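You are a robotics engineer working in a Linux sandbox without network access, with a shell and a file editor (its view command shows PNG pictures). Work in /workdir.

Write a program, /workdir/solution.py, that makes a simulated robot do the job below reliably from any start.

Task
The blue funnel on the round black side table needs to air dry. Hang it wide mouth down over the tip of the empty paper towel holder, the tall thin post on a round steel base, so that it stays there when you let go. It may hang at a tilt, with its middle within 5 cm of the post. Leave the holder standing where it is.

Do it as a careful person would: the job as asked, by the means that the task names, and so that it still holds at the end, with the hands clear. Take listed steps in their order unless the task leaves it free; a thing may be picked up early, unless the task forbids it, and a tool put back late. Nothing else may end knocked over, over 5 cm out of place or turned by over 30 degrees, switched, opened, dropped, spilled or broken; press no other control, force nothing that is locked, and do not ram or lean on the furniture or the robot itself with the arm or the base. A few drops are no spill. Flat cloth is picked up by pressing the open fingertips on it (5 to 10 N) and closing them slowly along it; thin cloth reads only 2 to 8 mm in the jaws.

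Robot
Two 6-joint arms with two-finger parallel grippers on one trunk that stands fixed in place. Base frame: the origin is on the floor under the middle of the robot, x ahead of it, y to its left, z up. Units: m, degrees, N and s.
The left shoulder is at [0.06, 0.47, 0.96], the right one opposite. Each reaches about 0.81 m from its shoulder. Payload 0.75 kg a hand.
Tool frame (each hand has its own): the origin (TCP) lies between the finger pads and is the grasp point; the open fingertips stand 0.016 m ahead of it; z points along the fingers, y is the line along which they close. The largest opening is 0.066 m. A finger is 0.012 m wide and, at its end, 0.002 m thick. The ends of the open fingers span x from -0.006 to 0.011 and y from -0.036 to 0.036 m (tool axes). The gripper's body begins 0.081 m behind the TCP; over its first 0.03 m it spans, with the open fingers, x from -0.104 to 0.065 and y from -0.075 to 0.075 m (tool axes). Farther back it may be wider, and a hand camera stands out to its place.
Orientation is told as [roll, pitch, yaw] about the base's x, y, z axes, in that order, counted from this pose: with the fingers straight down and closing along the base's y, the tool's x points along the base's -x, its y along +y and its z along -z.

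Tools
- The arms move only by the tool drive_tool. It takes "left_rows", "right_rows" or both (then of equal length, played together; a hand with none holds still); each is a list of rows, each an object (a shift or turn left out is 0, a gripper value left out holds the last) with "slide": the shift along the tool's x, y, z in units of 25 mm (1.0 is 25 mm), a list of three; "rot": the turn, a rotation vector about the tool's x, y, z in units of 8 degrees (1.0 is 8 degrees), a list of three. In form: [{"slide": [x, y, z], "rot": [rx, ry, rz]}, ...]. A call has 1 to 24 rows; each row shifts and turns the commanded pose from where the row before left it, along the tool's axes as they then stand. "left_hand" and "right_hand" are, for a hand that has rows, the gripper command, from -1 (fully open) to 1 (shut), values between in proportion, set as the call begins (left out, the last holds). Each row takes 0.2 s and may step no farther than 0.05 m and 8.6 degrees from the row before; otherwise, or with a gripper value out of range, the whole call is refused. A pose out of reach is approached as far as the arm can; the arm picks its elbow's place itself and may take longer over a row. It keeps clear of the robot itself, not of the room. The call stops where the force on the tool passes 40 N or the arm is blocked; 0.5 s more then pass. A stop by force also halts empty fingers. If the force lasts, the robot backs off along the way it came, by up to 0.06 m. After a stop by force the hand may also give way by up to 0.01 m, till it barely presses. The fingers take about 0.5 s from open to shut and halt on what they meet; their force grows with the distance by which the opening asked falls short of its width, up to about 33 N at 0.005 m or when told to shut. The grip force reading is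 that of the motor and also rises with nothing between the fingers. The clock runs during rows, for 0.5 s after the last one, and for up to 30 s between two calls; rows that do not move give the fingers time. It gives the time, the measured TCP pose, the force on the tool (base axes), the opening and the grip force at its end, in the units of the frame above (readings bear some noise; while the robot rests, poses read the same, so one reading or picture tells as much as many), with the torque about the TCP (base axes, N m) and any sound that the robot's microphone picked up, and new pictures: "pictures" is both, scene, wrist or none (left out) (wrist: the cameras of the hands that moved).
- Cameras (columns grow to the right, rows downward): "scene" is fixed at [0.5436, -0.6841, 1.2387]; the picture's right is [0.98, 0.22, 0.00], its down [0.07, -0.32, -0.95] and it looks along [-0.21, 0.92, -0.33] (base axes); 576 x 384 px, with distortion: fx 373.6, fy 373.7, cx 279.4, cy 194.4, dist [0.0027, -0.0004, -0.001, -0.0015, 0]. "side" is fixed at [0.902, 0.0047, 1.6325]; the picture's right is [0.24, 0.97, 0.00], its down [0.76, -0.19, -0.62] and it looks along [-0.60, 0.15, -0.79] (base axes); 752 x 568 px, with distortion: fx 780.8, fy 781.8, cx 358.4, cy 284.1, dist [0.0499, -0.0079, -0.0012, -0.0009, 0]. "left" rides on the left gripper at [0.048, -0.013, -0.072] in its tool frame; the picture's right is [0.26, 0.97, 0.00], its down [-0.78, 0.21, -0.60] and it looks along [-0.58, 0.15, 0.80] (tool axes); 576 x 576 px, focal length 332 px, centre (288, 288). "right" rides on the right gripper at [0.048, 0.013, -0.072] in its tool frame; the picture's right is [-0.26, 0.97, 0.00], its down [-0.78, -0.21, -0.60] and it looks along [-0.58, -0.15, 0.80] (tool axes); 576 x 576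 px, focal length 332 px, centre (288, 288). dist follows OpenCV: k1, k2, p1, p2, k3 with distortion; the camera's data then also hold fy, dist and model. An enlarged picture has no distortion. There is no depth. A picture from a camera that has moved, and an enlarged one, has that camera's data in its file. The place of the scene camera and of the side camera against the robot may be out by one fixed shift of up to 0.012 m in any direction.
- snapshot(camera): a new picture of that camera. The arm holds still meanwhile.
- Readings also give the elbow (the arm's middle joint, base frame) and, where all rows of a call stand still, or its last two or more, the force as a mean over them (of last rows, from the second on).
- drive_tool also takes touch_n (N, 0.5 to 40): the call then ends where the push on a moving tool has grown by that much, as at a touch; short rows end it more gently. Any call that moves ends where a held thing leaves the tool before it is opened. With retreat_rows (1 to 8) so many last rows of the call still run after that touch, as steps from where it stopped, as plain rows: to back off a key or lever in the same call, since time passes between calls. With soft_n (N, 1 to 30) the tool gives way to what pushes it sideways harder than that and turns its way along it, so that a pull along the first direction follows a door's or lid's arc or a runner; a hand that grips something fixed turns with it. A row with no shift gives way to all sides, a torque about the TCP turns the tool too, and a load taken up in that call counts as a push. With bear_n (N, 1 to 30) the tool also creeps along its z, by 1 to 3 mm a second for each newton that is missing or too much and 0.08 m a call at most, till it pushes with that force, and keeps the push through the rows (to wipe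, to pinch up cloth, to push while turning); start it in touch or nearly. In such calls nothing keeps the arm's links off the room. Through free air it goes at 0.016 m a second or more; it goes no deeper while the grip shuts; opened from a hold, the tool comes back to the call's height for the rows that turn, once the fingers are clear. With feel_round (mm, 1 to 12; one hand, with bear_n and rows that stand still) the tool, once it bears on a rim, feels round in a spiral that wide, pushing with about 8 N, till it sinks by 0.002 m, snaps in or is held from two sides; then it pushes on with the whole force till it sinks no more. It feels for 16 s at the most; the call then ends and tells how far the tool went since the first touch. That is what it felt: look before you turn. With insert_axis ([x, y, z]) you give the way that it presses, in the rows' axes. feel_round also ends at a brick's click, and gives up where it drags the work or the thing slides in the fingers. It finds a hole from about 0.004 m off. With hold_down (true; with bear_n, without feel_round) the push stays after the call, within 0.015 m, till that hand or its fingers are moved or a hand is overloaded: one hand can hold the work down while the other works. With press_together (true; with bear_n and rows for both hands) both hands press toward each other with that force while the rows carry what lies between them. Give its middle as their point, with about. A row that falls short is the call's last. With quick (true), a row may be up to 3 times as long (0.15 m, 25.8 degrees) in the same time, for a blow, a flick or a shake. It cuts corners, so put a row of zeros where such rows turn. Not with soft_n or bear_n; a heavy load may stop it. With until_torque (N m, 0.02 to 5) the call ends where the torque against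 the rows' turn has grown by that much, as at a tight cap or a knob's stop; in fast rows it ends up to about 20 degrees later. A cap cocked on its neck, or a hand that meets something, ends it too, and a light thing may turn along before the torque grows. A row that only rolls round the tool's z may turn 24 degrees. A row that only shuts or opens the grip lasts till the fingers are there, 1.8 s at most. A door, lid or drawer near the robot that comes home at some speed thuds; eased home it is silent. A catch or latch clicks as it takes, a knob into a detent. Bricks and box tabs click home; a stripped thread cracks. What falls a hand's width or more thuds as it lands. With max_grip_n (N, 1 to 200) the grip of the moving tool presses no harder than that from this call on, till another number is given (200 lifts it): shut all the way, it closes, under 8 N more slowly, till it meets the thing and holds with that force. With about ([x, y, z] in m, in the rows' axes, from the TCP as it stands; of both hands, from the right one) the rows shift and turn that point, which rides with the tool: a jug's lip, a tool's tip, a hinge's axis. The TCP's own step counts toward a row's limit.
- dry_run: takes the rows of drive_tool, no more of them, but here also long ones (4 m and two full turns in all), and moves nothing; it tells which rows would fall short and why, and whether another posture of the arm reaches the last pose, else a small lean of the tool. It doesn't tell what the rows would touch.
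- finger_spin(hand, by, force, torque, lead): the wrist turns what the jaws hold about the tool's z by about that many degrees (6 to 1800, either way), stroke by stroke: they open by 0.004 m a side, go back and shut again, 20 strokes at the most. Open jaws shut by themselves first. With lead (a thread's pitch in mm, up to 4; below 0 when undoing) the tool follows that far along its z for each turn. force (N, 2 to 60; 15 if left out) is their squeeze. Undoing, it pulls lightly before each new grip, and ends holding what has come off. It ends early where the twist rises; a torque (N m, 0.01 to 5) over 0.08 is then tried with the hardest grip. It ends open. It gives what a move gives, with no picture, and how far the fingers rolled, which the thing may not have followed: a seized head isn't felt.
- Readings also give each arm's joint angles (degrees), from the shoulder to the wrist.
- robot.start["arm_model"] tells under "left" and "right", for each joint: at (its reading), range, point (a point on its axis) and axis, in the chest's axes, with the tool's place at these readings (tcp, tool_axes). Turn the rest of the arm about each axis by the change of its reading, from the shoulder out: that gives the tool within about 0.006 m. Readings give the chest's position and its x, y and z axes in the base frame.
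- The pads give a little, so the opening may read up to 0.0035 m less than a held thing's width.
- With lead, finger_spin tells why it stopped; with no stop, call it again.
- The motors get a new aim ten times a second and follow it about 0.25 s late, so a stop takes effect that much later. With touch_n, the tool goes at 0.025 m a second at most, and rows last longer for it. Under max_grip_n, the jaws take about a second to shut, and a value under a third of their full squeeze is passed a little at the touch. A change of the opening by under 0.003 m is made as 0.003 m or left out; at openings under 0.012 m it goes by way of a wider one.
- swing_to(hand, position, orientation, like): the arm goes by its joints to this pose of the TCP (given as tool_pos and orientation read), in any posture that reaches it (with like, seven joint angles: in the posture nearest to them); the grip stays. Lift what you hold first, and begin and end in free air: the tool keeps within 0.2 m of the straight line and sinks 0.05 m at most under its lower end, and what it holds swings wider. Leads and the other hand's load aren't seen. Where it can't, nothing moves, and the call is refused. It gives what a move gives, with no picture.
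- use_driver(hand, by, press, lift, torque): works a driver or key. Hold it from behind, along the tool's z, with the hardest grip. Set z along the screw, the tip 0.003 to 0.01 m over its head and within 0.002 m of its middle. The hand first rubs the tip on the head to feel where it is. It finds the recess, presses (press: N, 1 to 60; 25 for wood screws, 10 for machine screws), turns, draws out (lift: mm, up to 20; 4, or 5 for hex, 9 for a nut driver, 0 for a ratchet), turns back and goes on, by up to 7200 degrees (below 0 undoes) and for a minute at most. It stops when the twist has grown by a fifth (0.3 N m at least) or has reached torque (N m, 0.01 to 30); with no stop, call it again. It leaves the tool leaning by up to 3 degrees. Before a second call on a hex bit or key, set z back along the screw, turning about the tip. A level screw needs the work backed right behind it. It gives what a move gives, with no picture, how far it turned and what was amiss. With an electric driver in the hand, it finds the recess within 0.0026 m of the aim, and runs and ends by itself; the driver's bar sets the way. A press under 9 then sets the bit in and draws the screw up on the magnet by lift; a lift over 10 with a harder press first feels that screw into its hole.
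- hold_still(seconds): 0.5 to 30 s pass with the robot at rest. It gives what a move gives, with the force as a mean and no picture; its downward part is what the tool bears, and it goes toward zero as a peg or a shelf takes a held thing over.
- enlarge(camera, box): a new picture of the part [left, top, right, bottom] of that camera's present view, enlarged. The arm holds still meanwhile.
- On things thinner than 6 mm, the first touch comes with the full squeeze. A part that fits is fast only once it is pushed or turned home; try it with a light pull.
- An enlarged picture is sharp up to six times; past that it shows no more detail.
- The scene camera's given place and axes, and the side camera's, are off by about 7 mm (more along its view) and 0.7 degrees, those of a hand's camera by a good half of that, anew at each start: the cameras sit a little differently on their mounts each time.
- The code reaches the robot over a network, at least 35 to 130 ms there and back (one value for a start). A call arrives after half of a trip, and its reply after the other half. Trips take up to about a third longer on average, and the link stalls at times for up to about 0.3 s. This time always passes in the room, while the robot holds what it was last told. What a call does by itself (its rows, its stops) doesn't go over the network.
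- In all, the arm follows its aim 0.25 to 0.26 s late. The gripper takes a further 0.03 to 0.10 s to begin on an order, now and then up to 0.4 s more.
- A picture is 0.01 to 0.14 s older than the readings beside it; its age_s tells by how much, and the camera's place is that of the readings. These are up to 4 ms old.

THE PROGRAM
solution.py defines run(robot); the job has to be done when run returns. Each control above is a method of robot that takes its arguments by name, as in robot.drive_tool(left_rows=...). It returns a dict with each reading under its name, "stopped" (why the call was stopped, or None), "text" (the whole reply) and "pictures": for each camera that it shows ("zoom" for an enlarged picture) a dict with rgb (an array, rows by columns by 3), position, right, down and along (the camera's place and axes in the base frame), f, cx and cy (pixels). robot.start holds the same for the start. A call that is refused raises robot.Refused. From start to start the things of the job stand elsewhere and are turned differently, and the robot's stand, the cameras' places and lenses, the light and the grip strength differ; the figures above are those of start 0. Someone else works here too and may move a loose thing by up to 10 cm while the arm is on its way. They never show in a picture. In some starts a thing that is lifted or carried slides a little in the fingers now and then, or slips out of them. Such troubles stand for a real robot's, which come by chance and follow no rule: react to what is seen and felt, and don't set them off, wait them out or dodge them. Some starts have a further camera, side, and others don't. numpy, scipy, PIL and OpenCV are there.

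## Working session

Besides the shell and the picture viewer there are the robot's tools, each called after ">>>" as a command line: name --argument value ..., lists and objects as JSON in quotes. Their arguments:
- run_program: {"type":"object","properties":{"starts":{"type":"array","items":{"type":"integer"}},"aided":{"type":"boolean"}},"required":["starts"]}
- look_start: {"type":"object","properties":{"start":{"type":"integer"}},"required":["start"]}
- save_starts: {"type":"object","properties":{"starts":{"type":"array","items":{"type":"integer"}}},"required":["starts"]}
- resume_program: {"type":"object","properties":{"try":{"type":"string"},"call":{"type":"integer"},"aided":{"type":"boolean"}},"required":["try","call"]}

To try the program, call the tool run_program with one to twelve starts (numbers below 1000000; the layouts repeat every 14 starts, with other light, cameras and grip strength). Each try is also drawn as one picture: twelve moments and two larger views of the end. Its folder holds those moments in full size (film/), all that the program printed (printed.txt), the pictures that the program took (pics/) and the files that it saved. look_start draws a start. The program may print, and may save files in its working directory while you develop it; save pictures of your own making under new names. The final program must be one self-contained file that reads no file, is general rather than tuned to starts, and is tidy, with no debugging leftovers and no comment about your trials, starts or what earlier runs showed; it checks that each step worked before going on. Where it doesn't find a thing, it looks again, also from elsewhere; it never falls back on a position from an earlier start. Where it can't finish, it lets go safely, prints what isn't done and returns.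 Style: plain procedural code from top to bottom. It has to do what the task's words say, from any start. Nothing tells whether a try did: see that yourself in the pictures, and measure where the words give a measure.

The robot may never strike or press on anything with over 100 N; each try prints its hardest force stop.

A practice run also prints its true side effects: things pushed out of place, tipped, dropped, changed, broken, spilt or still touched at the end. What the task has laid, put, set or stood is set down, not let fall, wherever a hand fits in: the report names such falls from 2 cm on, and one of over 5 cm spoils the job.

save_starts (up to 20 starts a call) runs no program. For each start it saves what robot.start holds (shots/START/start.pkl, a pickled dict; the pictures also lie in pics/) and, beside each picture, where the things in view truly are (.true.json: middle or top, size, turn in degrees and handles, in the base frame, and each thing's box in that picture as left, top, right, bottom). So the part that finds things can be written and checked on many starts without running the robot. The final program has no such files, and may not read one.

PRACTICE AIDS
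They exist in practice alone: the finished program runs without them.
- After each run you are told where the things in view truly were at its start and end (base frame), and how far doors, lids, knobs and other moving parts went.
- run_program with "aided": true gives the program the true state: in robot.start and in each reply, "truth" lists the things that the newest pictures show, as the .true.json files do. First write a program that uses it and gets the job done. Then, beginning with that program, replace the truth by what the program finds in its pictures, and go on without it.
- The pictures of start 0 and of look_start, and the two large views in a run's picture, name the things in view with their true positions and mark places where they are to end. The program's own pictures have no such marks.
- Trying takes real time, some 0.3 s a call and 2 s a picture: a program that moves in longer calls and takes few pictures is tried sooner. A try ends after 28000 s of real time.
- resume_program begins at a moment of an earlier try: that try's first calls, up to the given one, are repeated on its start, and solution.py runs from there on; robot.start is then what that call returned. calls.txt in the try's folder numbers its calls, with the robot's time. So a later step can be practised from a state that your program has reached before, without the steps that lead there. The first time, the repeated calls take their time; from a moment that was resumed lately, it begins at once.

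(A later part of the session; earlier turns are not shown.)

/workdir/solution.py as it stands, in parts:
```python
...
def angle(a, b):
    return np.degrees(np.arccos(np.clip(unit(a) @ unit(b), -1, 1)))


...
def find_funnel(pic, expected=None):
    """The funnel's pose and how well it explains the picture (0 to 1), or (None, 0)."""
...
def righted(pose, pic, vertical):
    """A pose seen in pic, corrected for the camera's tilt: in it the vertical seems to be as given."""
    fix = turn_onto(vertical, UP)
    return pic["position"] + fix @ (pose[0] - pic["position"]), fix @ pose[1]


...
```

View /workdir/runs/041_start169/film.png

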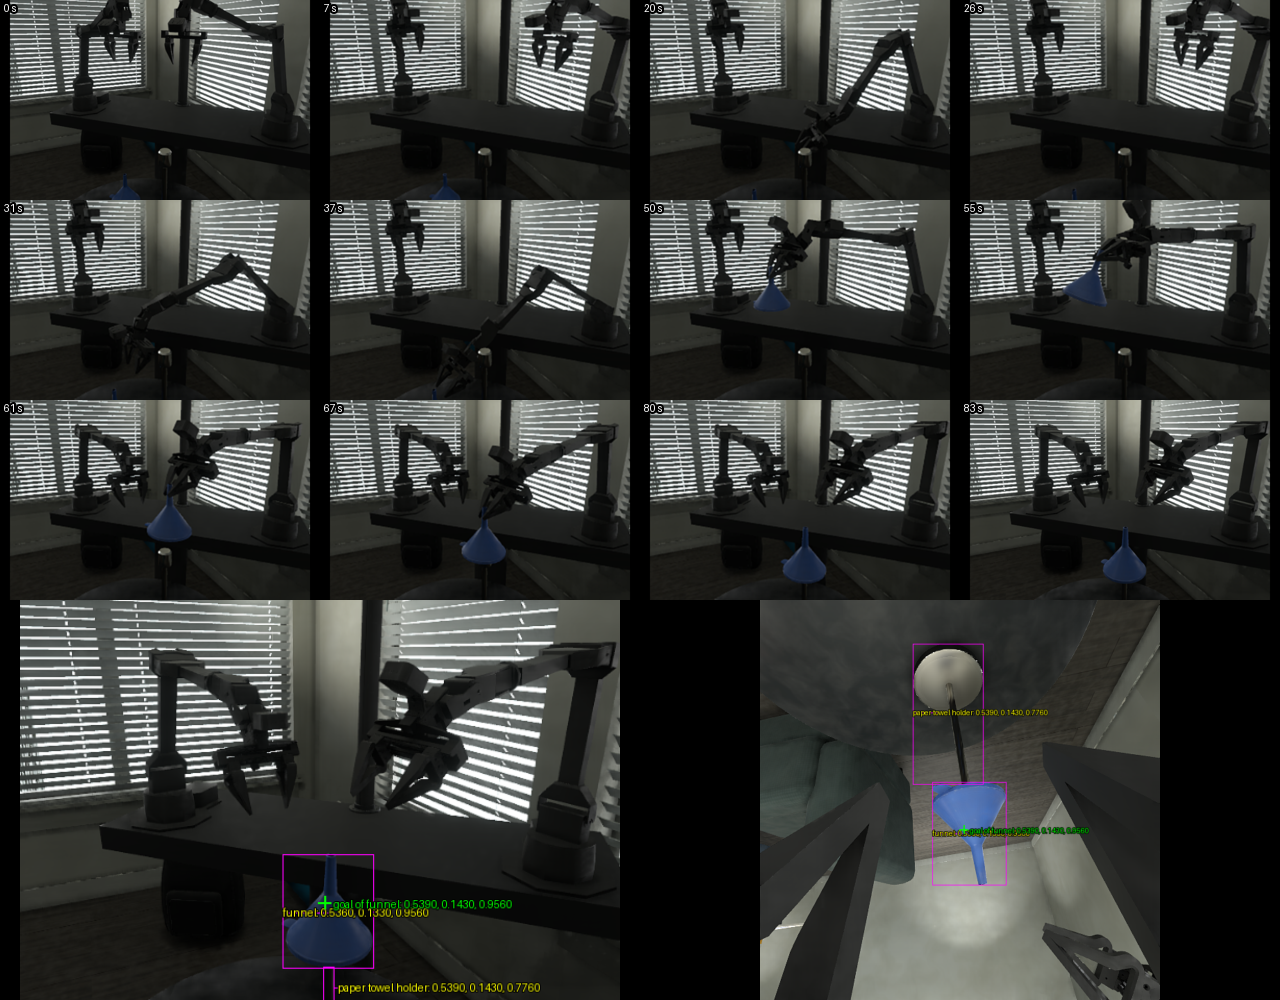

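>>> run_program --starts '[173,174,175,176,177,178,179,180,181,182,183,184]'

```text
start 173: the program ran to its end; ended at 74 s after 61 calls; force stops 0; side effects: none; picture: runs/042_start173/film.png
truly, at the start (base frame, m): funnel middle [0.368, 0.067, 0.662], turned 132.0 degrees; paper towel holder middle [0.599, -0.026, 0.776], turned 88.0 degrees
truly, at the end (base frame, m): funnel middle [0.6, -0.017, 0.956], turned 81.0 degrees; paper towel holder middle [0.599, -0.026, 0.776], turned 88.0 degrees
Trouble: the funnel isn't where the hand can take it as planned.
Done: the funnel hangs on the post.

start 174: the program ran to its end; ended at 53 s after 49 calls; force stops 0; side effects: none; picture: runs/042_start174/film.png
truly, at the start (base frame, m): funnel middle [0.41, -0.19, 0.662], turned 1.0 degrees; paper towel holder middle [0.338, 0.002, 0.776], turned 149.0 degrees
truly, at the end (base frame, m): funnel middle [0.347, 0.006, 0.956], turned 26.0 degrees; paper towel holder middle [0.338, 0.002, 0.776], turned 149.0 degrees
Done: the funnel hangs on the post.

start 175: the program ran to its end; ended at 66 s after 55 calls; force stops 0; side effects: none; picture: runs/042_start175/film.png
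truly, at the start (base frame, m): funnel middle [0.311, 0.21, 0.662], turned 93.0 degrees; paper towel holder middle [0.487, -0.056, 0.776], turned -151.0 degrees
truly, at the end (base frame, m): funnel middle [0.48, -0.048, 0.956], turned 132.0 degrees; paper towel holder middle [0.487, -0.056, 0.776], turned -151.0 degrees
Done: the funnel hangs on the post.

start 176: the program ran to its end; ended at 67 s after 58 calls; force stops 0; side effects: none; picture: runs/042_start176/film.png
truly, at the start (base frame, m): funnel middle [0.364, 0.073, 0.662], turned -148.0 degrees; paper towel holder middle [0.699, 0.1, 0.776], turned -161.0 degrees
truly, at the end (base frame, m): funnel middle [0.689, 0.094, 0.955], turned -119.0 degrees; paper towel holder middle [0.699, 0.1, 0.776], turned -161.0 degrees
Done: the funnel hangs on the post.

start 177: the program ran to its end; ended at 54 s after 53 calls; force stops 0; side effects: none; picture: runs/042_start177/film.png
truly, at the start (base frame, m): funnel middle [0.559, -0.21, 0.662], turned 31.0 degrees; paper towel holder middle [0.546, 0.003, 0.776], turned 8.0 degrees
truly, at the end (base frame, m): funnel middle [0.553, 0.01, 0.956], turned 49.0 degrees; paper towel holder middle [0.546, 0.003, 0.776], turned 8.0 degrees
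Done: the funnel hangs on the post.

start 178: the program ran to its end; ended at 62 s after 58 calls; force stops 0; side effects: none; picture: runs/042_start178/film.png
truly, at the start (base frame, m): funnel middle [0.437, 0.215, 0.662], turned 180.0 degrees; paper towel holder middle [0.565, -0.006, 0.776], turned -46.0 degrees
truly, at the end (base frame, m): funnel middle [0.554, -0.003, 0.955], turned 167.0 degrees; paper towel holder middle [0.565, -0.006, 0.776], turned -46.0 degrees
Done: the funnel hangs on the post.

start 179: the program ran to its end; ended at 56 s after 53 calls; force stops 0; side effects: none; picture: runs/042_start179/film.png
truly, at the start (base frame, m): funnel middle [0.614, -0.152, 0.662], turned 48.0 degrees; paper towel holder middle [0.532, 0.082, 0.776], turned 146.0 degrees
truly, at the end (base frame, m): funnel middle [0.535, 0.09, 0.956], turned 67.0 degrees; paper towel holder middle [0.532, 0.082, 0.776], turned 146.0 degrees
Done: the funnel hangs on the post.

start 180: the program ran to its end; ended at 59 s after 56 calls; force stops 0; side effects: none; picture: runs/042_start180/film.png
truly, at the start (base frame, m): funnel middle [0.618, -0.214, 0.662], turned 168.0 degrees; paper towel holder middle [0.461, 0.1, 0.776], turned -156.0 degrees
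truly, at the end (base frame, m): funnel middle [0.452, 0.097, 0.956], turned -161.0 degrees; paper towel holder middle [0.461, 0.1, 0.776], turned -156.0 degrees
Done: the funnel hangs on the post.

start 181: the program ran to its end; ended at 69 s after 60 calls; force stops 0; side effects: none; picture: runs/042_start181/film.png
truly, at the start (base frame, m): funnel middle [0.599, -0.24, 0.662], turned 73.0 degrees; paper towel holder middle [0.425, 0.024, 0.776], turned 102.0 degrees
truly, at the end (base frame, m): funnel middle [0.422, 0.035, 0.955], turned 106.0 degrees; paper towel holder middle [0.425, 0.024, 0.776], turned 102.0 degrees
Done: the funnel hangs on the post.

start 182: the program ran to its end; ended at 56 s after 51 calls; force stops 0; side effects: none; picture: runs/042_start182/film.png
truly, at the start (base frame, m): funnel middle [0.357, -0.023, 0.662], turned -159.0 degrees; paper towel holder middle [0.625, 0.167, 0.776], turned -107.0 degrees
truly, at the end (base frame, m): funnel middle [0.619, 0.159, 0.956], turned -131.0 degrees; paper towel holder middle [0.625, 0.167, 0.776], turned -107.0 degrees
Done: the funnel hangs on the post.

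start 183: the program ran to its end; ended at 54 s after 51 calls; force stops 0; side effects: none; picture: runs/042_start183/film.png
truly, at the start (base frame, m): funnel middle [0.376, -0.079, 0.662], turned -97.0 degrees; paper towel holder middle [0.539, 0.143, 0.776], turned -72.0 degrees
truly, at the end (base frame, m): funnel middle [0.542, 0.133, 0.956], turned -75.0 degrees; paper towel holder middle [0.539, 0.143, 0.776], turned -72.0 degrees
Done: the funnel hangs on the post.

start 184: the program ran to its end; ended at 63 s after 52 calls; force stops 0; side effects: none; picture: runs/042_start184/film.png
truly, at the start (base frame, m): funnel middle [0.309, 0.195, 0.662], turned -143.0 degrees; paper towel holder middle [0.55, 0.071, 0.776], turned 59.0 degrees
truly, at the end (base frame, m): funnel middle [0.551, 0.061, 0.956], turned -88.0 degrees; paper towel holder middle [0.55, 0.071, 0.776], turned 59.0 degrees
Done: the funnel hangs on the post.
```

>>> run_program --starts '[7321,24680,48017,91734,135792,208463,364529,445566,573901,698245,742118,915377]'

```text
start 7321: the program ran to its end; ended at 66 s after 57 calls; force stops 0; side effects: none; picture: runs/043_start7321/film.png
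truly, at the start (base frame, m): funnel middle [0.599, -0.24, 0.662], turned 73.0 degrees; paper towel holder middle [0.425, 0.024, 0.776], turned 102.0 degrees
truly, at the end (base frame, m): funnel middle [0.424, 0.035, 0.955], turned 100.0 degrees; paper towel holder middle [0.425, 0.024, 0.776], turned 102.0 degrees
Done: the funnel hangs on the post.

start 24680: the program ran to its end; ended at 59 s after 55 calls; force stops 0; side effects: none; picture: runs/043_start24680/film.png
truly, at the start (base frame, m): funnel middle [0.618, -0.214, 0.662], turned 168.0 degrees; paper towel holder middle [0.461, 0.1, 0.776], turned -156.0 degrees
truly, at the end (base frame, m): funnel middle [0.451, 0.096, 0.956], turned -162.0 degrees; paper towel holder middle [0.461, 0.1, 0.776], turned -156.0 degrees
Done: the funnel hangs on the post.

start 48017: the program ran to its end; ended at 57 s after 49 calls; force stops 0; side effects: none; picture: runs/043_start48017/film.png
truly, at the start (base frame, m): funnel middle [0.614, -0.151, 0.662], turned 48.0 degrees; paper towel holder middle [0.532, 0.082, 0.776], turned 146.0 degrees
truly, at the end (base frame, m): funnel middle [0.534, 0.091, 0.956], turned 69.0 degrees; paper towel holder middle [0.532, 0.082, 0.776], turned 146.0 degrees
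Done: the funnel hangs on the post.

start 91734: the program ran to its end; ended at 53 s after 49 calls; force stops 0; side effects: none; picture: runs/043_start91734/film.png
truly, at the start (base frame, m): funnel middle [0.41, -0.19, 0.662], turned 1.0 degrees; paper towel holder middle [0.338, 0.002, 0.776], turned 149.0 degrees
truly, at the end (base frame, m): funnel middle [0.347, 0.005, 0.956], turned 24.0 degrees; paper towel holder middle [0.338, 0.002, 0.776], turned 149.0 degrees
Done: the funnel hangs on the post.

start 135792: the program ran to its end; ended at 76 s after 68 calls; force stops 0; side effects: none; picture: runs/043_start135792/film.png
truly, at the start (base frame, m): funnel middle [0.41, -0.19, 0.662], turned 1.0 degrees; paper towel holder middle [0.338, 0.002, 0.776], turned 149.0 degrees
truly, at the end (base frame, m): funnel middle [0.347, 0.006, 0.956], turned 20.0 degrees; paper towel holder middle [0.338, 0.002, 0.776], turned 149.0 degrees
Trouble: the funnel isn't where the hand can take it as planned.
Done: the funnel hangs on the post.

start 208463: the program ran to its end; ended at 99 s after 71 calls; force stops 0; side effects: none; picture: runs/043_start208463/film.png
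truly, at the start (base frame, m): funnel middle [0.263, 0.192, 0.662], turned 33.0 degrees; paper towel holder middle [0.487, 0.152, 0.776], turned -156.0 degrees
truly, at the end (base frame, m): funnel middle [0.481, 0.16, 0.956], turned 123.0 degrees; paper towel holder middle [0.487, 0.152, 0.776], turned -156.0 degrees
Trouble: the funnel isn't where the hand can take it as planned.
Done: the funnel hangs on the post.

start 364529: the program ran to its end; ended at 74 s after 67 calls; force stops 0; side effects: none; picture: runs/043_start364529/film.png
truly, at the start (base frame, m): funnel middle [0.614, -0.152, 0.662], turned 48.0 degrees; paper towel holder middle [0.532, 0.082, 0.776], turned 146.0 degrees
truly, at the end (base frame, m): funnel middle [0.536, 0.089, 0.957], turned 59.0 degrees; paper towel holder middle [0.532, 0.082, 0.776], turned 145.0 degrees
Trouble: the funnel isn't where the hand can take it as planned.
Done: the funnel hangs on the post.

start 445566: the program ran to its end; ended at 66 s after 53 calls; force stops 0; side effects: none; picture: runs/043_start445566/film.png
truly, at the start (base frame, m): funnel middle [0.309, 0.195, 0.662], turned -143.0 degrees; paper towel holder middle [0.55, 0.071, 0.776], turned 59.0 degrees
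truly, at the end (base frame, m): funnel middle [0.549, 0.06, 0.955], turned -90.0 degrees; paper towel holder middle [0.55, 0.071, 0.776], turned 59.0 degrees
Done: the funnel hangs on the post.

start 573901: the program ran to its end; ended at 54 s after 56 calls; force stops 0; side effects: none; picture: runs/043_start573901/film.png
truly, at the start (base frame, m): funnel middle [0.599, -0.24, 0.662], turned 73.0 degrees; paper towel holder middle [0.425, 0.024, 0.776], turned 102.0 degrees
truly, at the end (base frame, m): funnel middle [0.425, 0.034, 0.956], turned 97.0 degrees; paper towel holder middle [0.425, 0.024, 0.776], turned 102.0 degrees
Done: the funnel hangs on the post.

start 698245: the program ran to its end; ended at 74 s after 65 calls; force stops 0; side effects: none; picture: runs/043_start698245/film.png
truly, at the start (base frame, m): funnel middle [0.559, -0.21, 0.662], turned 31.0 degrees; paper towel holder middle [0.546, 0.003, 0.776], turned 8.0 degrees
truly, at the end (base frame, m): funnel middle [0.554, 0.009, 0.956], turned 41.0 degrees; paper towel holder middle [0.546, 0.003, 0.776], turned 8.0 degrees
Trouble: the funnel isn't where it was.
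Done: the funnel hangs on the post.

start 742118: the program ran to its end; ended at 51 s after 51 calls; force stops 0; side effects: none; picture: runs/043_start742118/film.png
truly, at the start (base frame, m): funnel middle [0.41, -0.19, 0.662], turned 1.0 degrees; paper towel holder middle [0.338, 0.002, 0.776], turned 149.0 degrees
truly, at the end (base frame, m): funnel middle [0.347, 0.006, 0.956], turned 26.0 degrees; paper towel holder middle [0.338, 0.002, 0.776], turned 149.0 degrees
Done: the funnel hangs on the post.

start 915377: the program ran to its end; ended at 62 s after 54 calls; force stops 0; side effects: none; picture: runs/043_start915377/film.png
truly, at the start (base frame, m): funnel middle [0.376, -0.079, 0.662], turned -97.0 degrees; paper towel holder middle [0.539, 0.143, 0.776], turned -71.0 degrees
truly, at the end (base frame, m): funnel middle [0.542, 0.133, 0.956], turned -73.0 degrees; paper towel holder middle [0.539, 0.143, 0.776], turned -72.0 degrees
Done: the funnel hangs on the post.
```

```bash
cd /workdir/dev; export OMP_NUM_THREADS=1; cat > /tmp/t18.py <<'E'
import sys,json,glob,os,numpy as np
sys.path.insert(0,'/workdir')
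from PIL import Image
import solution as S
def load(p):
    j=json.load(open(p+'.json')); 
    d={k:np.array(j[k]) if isinstance(j[k],list) else j[k] for k in j}
    d['rgb']=np.array(Image.open(p+'.png').convert('RGB')); return d
for d in sys.argv[1:]:
    print(d)
    for p in sorted(glob.glob(f'/workdir/runs/{d}/pics/*.png')):
        n=os.path.basename(p)[:-4]
        if int(n[:3])==0 or int(n[:3])>30 or not n.endswith(('left','right')): continue
        pic=load(p[:-4])
        f,s=S.find_funnel(pic)
        if f is not None and s>.6:
            f=S.righted(f,pic,f[1]) if S.angle(f[1],S.UP)<14 else f
            print('  ',n,'cam z',round(pic['position'][2],2),f[0].round(3),round(s,2))
        else: print('  ',n,'cam z',round(pic['position'][2],2),'none')
E
python3 /tmp/t18.py 041_start162 041_start166 041_start169 042_start173
```

```text
041_start162
   002_left cam z 1.22 [0.353 0.069 0.599] 0.92
   005_right cam z 1.22 [0.349 0.082 0.599] 0.96
   006_right cam z 1.22 [0.351 0.084 0.6  ] 0.97
   008_left cam z 0.85 [0.354 0.074 0.593] 0.98
   009_right cam z 1.22 [0.351 0.087 0.601] 0.97
   012_left cam z 0.74 [0.365 0.005 0.597] 0.96
   017_left cam z 1.22 [0.37  0.009 0.6  ] 0.96
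   019_right cam z 1.22 [0.374 0.02  0.6  ] 0.97
   020_right cam z 1.22 [0.376 0.019 0.598] 0.97
   023_left cam z 0.85 [0.376 0.012 0.594] 0.97
   024_right cam z 1.22 [0.375 0.02  0.599] 0.96
   026_left cam z 0.75 [0.367 0.003 0.597] 1.0
   030_left cam z 0.74 [0.368 0.003 0.6  ] 0.96
041_start166
   002_left cam z 1.22 [ 0.603 -0.224  0.594] 0.97
   005_right cam z 1.22 [ 0.63  -0.215  0.592] 0.96
   006_left cam z 1.22 [ 0.595 -0.214  0.573] 0.97
   009_right cam z 0.82 [ 0.624 -0.205  0.595] 0.96
   010_left cam z 1.22 [ 0.58  -0.213  0.583] 0.97
   012_right cam z 0.72 none
   017_left cam z 1.22 [ 0.544 -0.187  0.584] 0.98
   020_right cam z 1.22 [ 0.575 -0.187  0.593] 0.97
   021_left cam z 1.22 [ 0.546 -0.193  0.591] 0.97
   024_right cam z 0.83 [ 0.567 -0.178  0.595] 0.97
   025_left cam z 1.22 [ 0.546 -0.195  0.592] 0.97
   027_right cam z 0.72 [ 0.569 -0.167  0.607] 1.0
041_start169
   002_left cam z 1.22 [ 0.369 -0.032  0.578] 0.93
   005_right cam z 1.22 [ 0.366 -0.066  0.604] 0.96
   006_right cam z 1.22 [ 0.367 -0.063  0.606] 0.97
   009_left cam z 0.85 [ 0.376 -0.062  0.602] 0.96
   010_right cam z 1.22 [ 0.403 -0.064  0.604] 0.97
   012_left cam z 0.75 [ 0.471 -0.057  0.603] 0.76
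   017_left cam z 1.22 [ 0.473 -0.055  0.606] 0.97
   020_right cam z 1.22 [ 0.461 -0.052  0.606] 0.96
   021_right cam z 1.22 [ 0.46  -0.051  0.607] 0.96
   024_left cam z 0.86 [ 0.468 -0.056  0.602] 0.96
   025_right cam z 1.22 [ 0.459 -0.053  0.604] 0.96
   027_left cam z 0.74 [ 0.47  -0.067  0.602] 1.0
   030_left cam z 0.73 [ 0.471 -0.067  0.603] 1.0
042_start173
   002_left cam z 1.22 [0.378 0.064 0.604] 0.96
   005_right cam z 1.22 [0.363 0.06  0.599] 0.97
   006_right cam z 1.22 [0.365 0.061 0.6  ] 0.96
   008_left cam z 0.85 [0.362 0.056 0.601] 0.94
   009_right cam z 1.22 [0.364 0.062 0.599] 0.97
   012_left cam z 0.75 [0.3   0.01  0.606] 0.7
   017_left cam z 1.22 [0.334 0.025 0.606] 0.96
   019_right cam z 1.22 [0.319 0.011 0.589] 0.94
   020_left cam z 1.22 [0.332 0.027 0.604] 0.96
   023_right cam z 0.85 [0.327 0.021 0.598] 0.96
   024_left cam z 1.22 [0.334 0.025 0.604] 0.96
   026_right cam z 0.75 [0.326 0.028 0.598] 0.88
   029_right cam z 0.72 [0.327 0.029 0.601] 0.92
```

```bash
cd /workdir/dev; export OMP_NUM_THREADS=1; python3 /tmp/t18.py 043_start135792 043_start208463 043_start364529 043_start698245 | cut -c1-70; cd ..; md5sum solution.py dev/final_v5.py; grep -n "^import\|^from\|print(" solution.py; grep -n -i "start [0-9]\|trial\|debug\|TODO" solution.py; grep -l -i "slipped\|stopped\|Looking again" runs/04[123]_*/printed.txt
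```

```text
043_start135792
   002_left cam z 1.22 none
   005_right cam z 1.22 [ 0.417 -0.203  0.623] 0.92
   006_left cam z 1.22 [ 0.383 -0.171  0.521] 0.63
   008_right cam z 0.87 [ 0.387 -0.19   0.608] 0.96
   009_left cam z 1.22 [ 0.402 -0.187  0.511] 0.61
   012_right cam z 0.78 [ 0.43  -0.118  0.601] 0.92
   017_left cam z 1.22 [ 0.413 -0.106  0.583] 0.93
   019_right cam z 1.22 [ 0.445 -0.139  0.614] 0.96
   020_left cam z 1.22 [ 0.424 -0.11   0.591] 0.91
   023_right cam z 0.86 [ 0.434 -0.121  0.606] 0.96
   024_left cam z 1.22 [ 0.415 -0.103  0.583] 0.93
   026_right cam z 0.76 [ 0.432 -0.113  0.602] 0.93
   030_right cam z 0.73 [ 0.434 -0.113  0.603] 0.94
043_start208463
   002_left cam z 1.22 [0.244 0.153 0.614] 0.95
   005_right cam z 1.22 [0.274 0.18  0.588] 0.97
   007_left cam z 1.22 [0.245 0.181 0.609] 0.93
   010_right cam z 1.22 none
   012_right cam z 1.22 [0.272 0.177 0.586] 0.76
   015_left cam z 0.85 [0.251 0.186 0.6  ] 0.95
   016_right cam z 1.22 [0.274 0.197 0.609] 0.76
   020_left cam z 0.76 [0.239 0.108 0.601] 0.95
   027_left cam z 1.22 [0.233 0.094 0.613] 0.92
   030_right cam z 1.22 [0.249 0.108 0.604] 0.98
043_start364529
   002_left cam z 1.22 [ 0.624 -0.138  0.578] 1.0
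   005_right cam z 1.22 [ 0.598 -0.146  0.599] 0.92
   006_left cam z 1.22 [ 0.627 -0.139  0.583] 1.0
   009_right cam z 0.83 [ 0.61  -0.161  0.595] 0.9
   010_left cam z 1.22 [ 0.619 -0.133  0.567] 0.98
   012_right cam z 0.74 [ 0.582 -0.083  0.607] 0.9
   017_left cam z 1.22 [ 0.581 -0.062  0.584] 1.0
   020_right cam z 1.22 [ 0.546 -0.072  0.593] 0.89
   021_left cam z 1.22 [ 0.586 -0.064  0.588] 0.99
   024_right cam z 0.84 [ 0.571 -0.081  0.595] 0.85
   025_left cam z 1.22 [ 0.59  -0.071  0.596] 1.0
   027_right cam z 0.74 [ 0.583 -0.083  0.604] 0.94
   030_right cam z 0.72 [ 0.583 -0.081  0.606] 1.0
043_start698245
   002_left cam z 1.22 [ 0.55  -0.201  0.587] 0.93
   005_right cam z 1.22 [ 0.542 -0.206  0.599] 0.92
   006_left cam z 1.22 [ 0.552 -0.203  0.584] 0.94
   009_right cam z 0.83 [ 0.548 -0.211  0.601] 0.91
   010_left cam z 1.22 [ 0.532 -0.195  0.566] 0.88
   012_right cam z 0.72 none
   017_left cam z 1.22 [ 0.484 -0.2    0.579] 0.68
   020_right cam z 1.22 [ 0.476 -0.185  0.603] 0.9
   021_left cam z 1.22 [ 0.482 -0.184  0.581] 0.64
   023_right cam z 0.84 [ 0.481 -0.194  0.601] 0.92
   025_left cam z 1.22 [ 0.483 -0.194  0.586] 0.66
   027_right cam z 0.72 [ 0.488 -0.191  0.607] 1.0
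   029_right cam z 0.7 [ 0.486 -0.195  0.615] 1.0
ab7e0b1f616b523661dcb2f3dd925d9a  solution.py
ab7e0b1f616b523661dcb2f3dd925d9a  dev/final_v5.py
8:import cv2
9:import numpy as np
10:from scipy.spatial.transform import Rotation
682:        print(f"The {hand} hand stopped: {world['now']['stopped']}")
1125:            print(f"Looking again from elsewhere: {trouble}.")
1159:                    print("Done: the funnel hangs on the post.")
1162:            print(f"Trouble: {trouble}.")
1163:    print("Not done: the funnel does not hang on the post.")
```

View /workdir/runs/043_start208463/film.png

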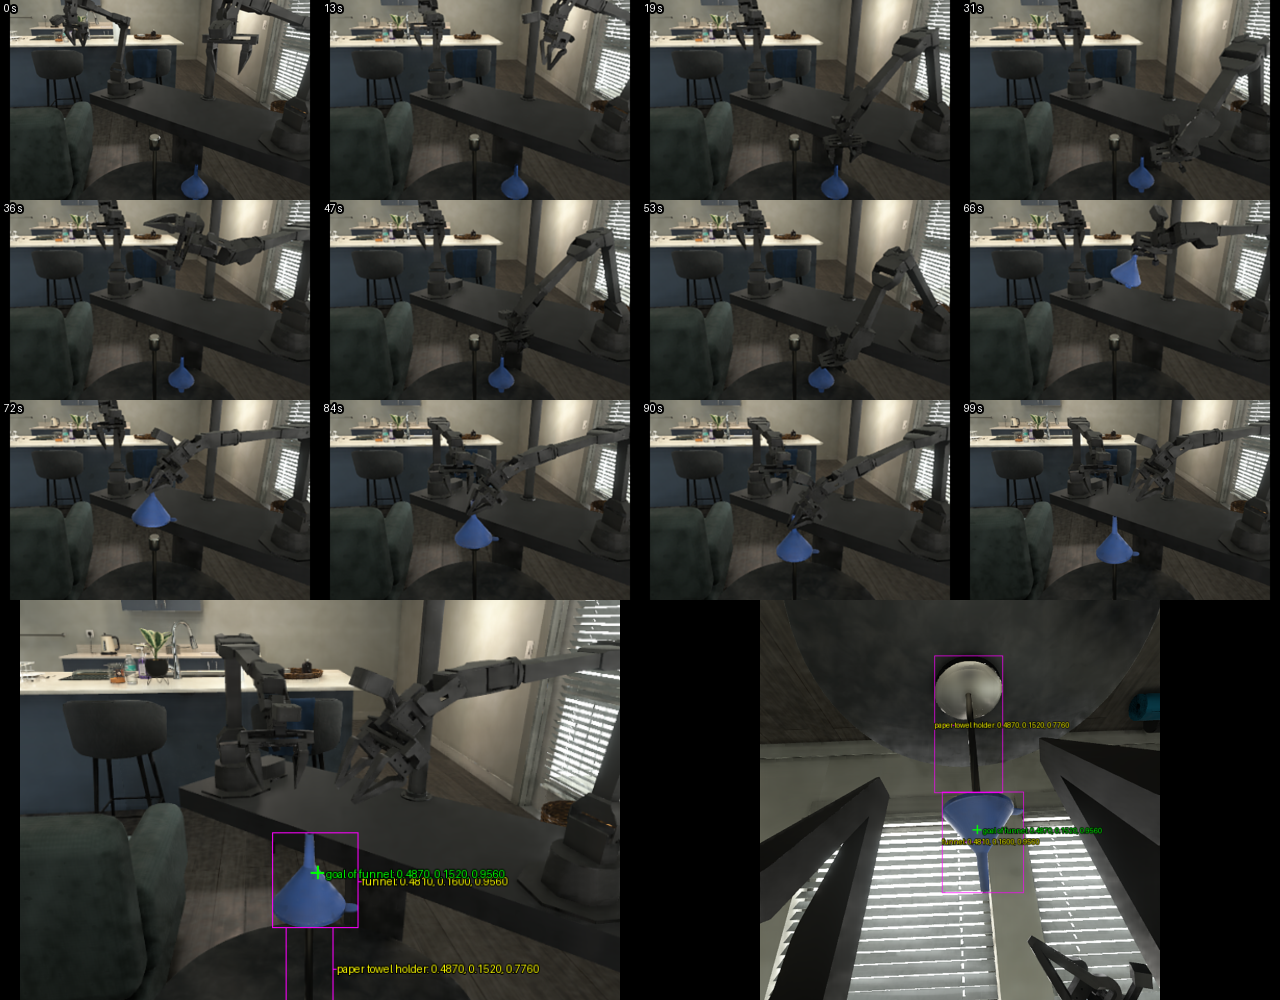

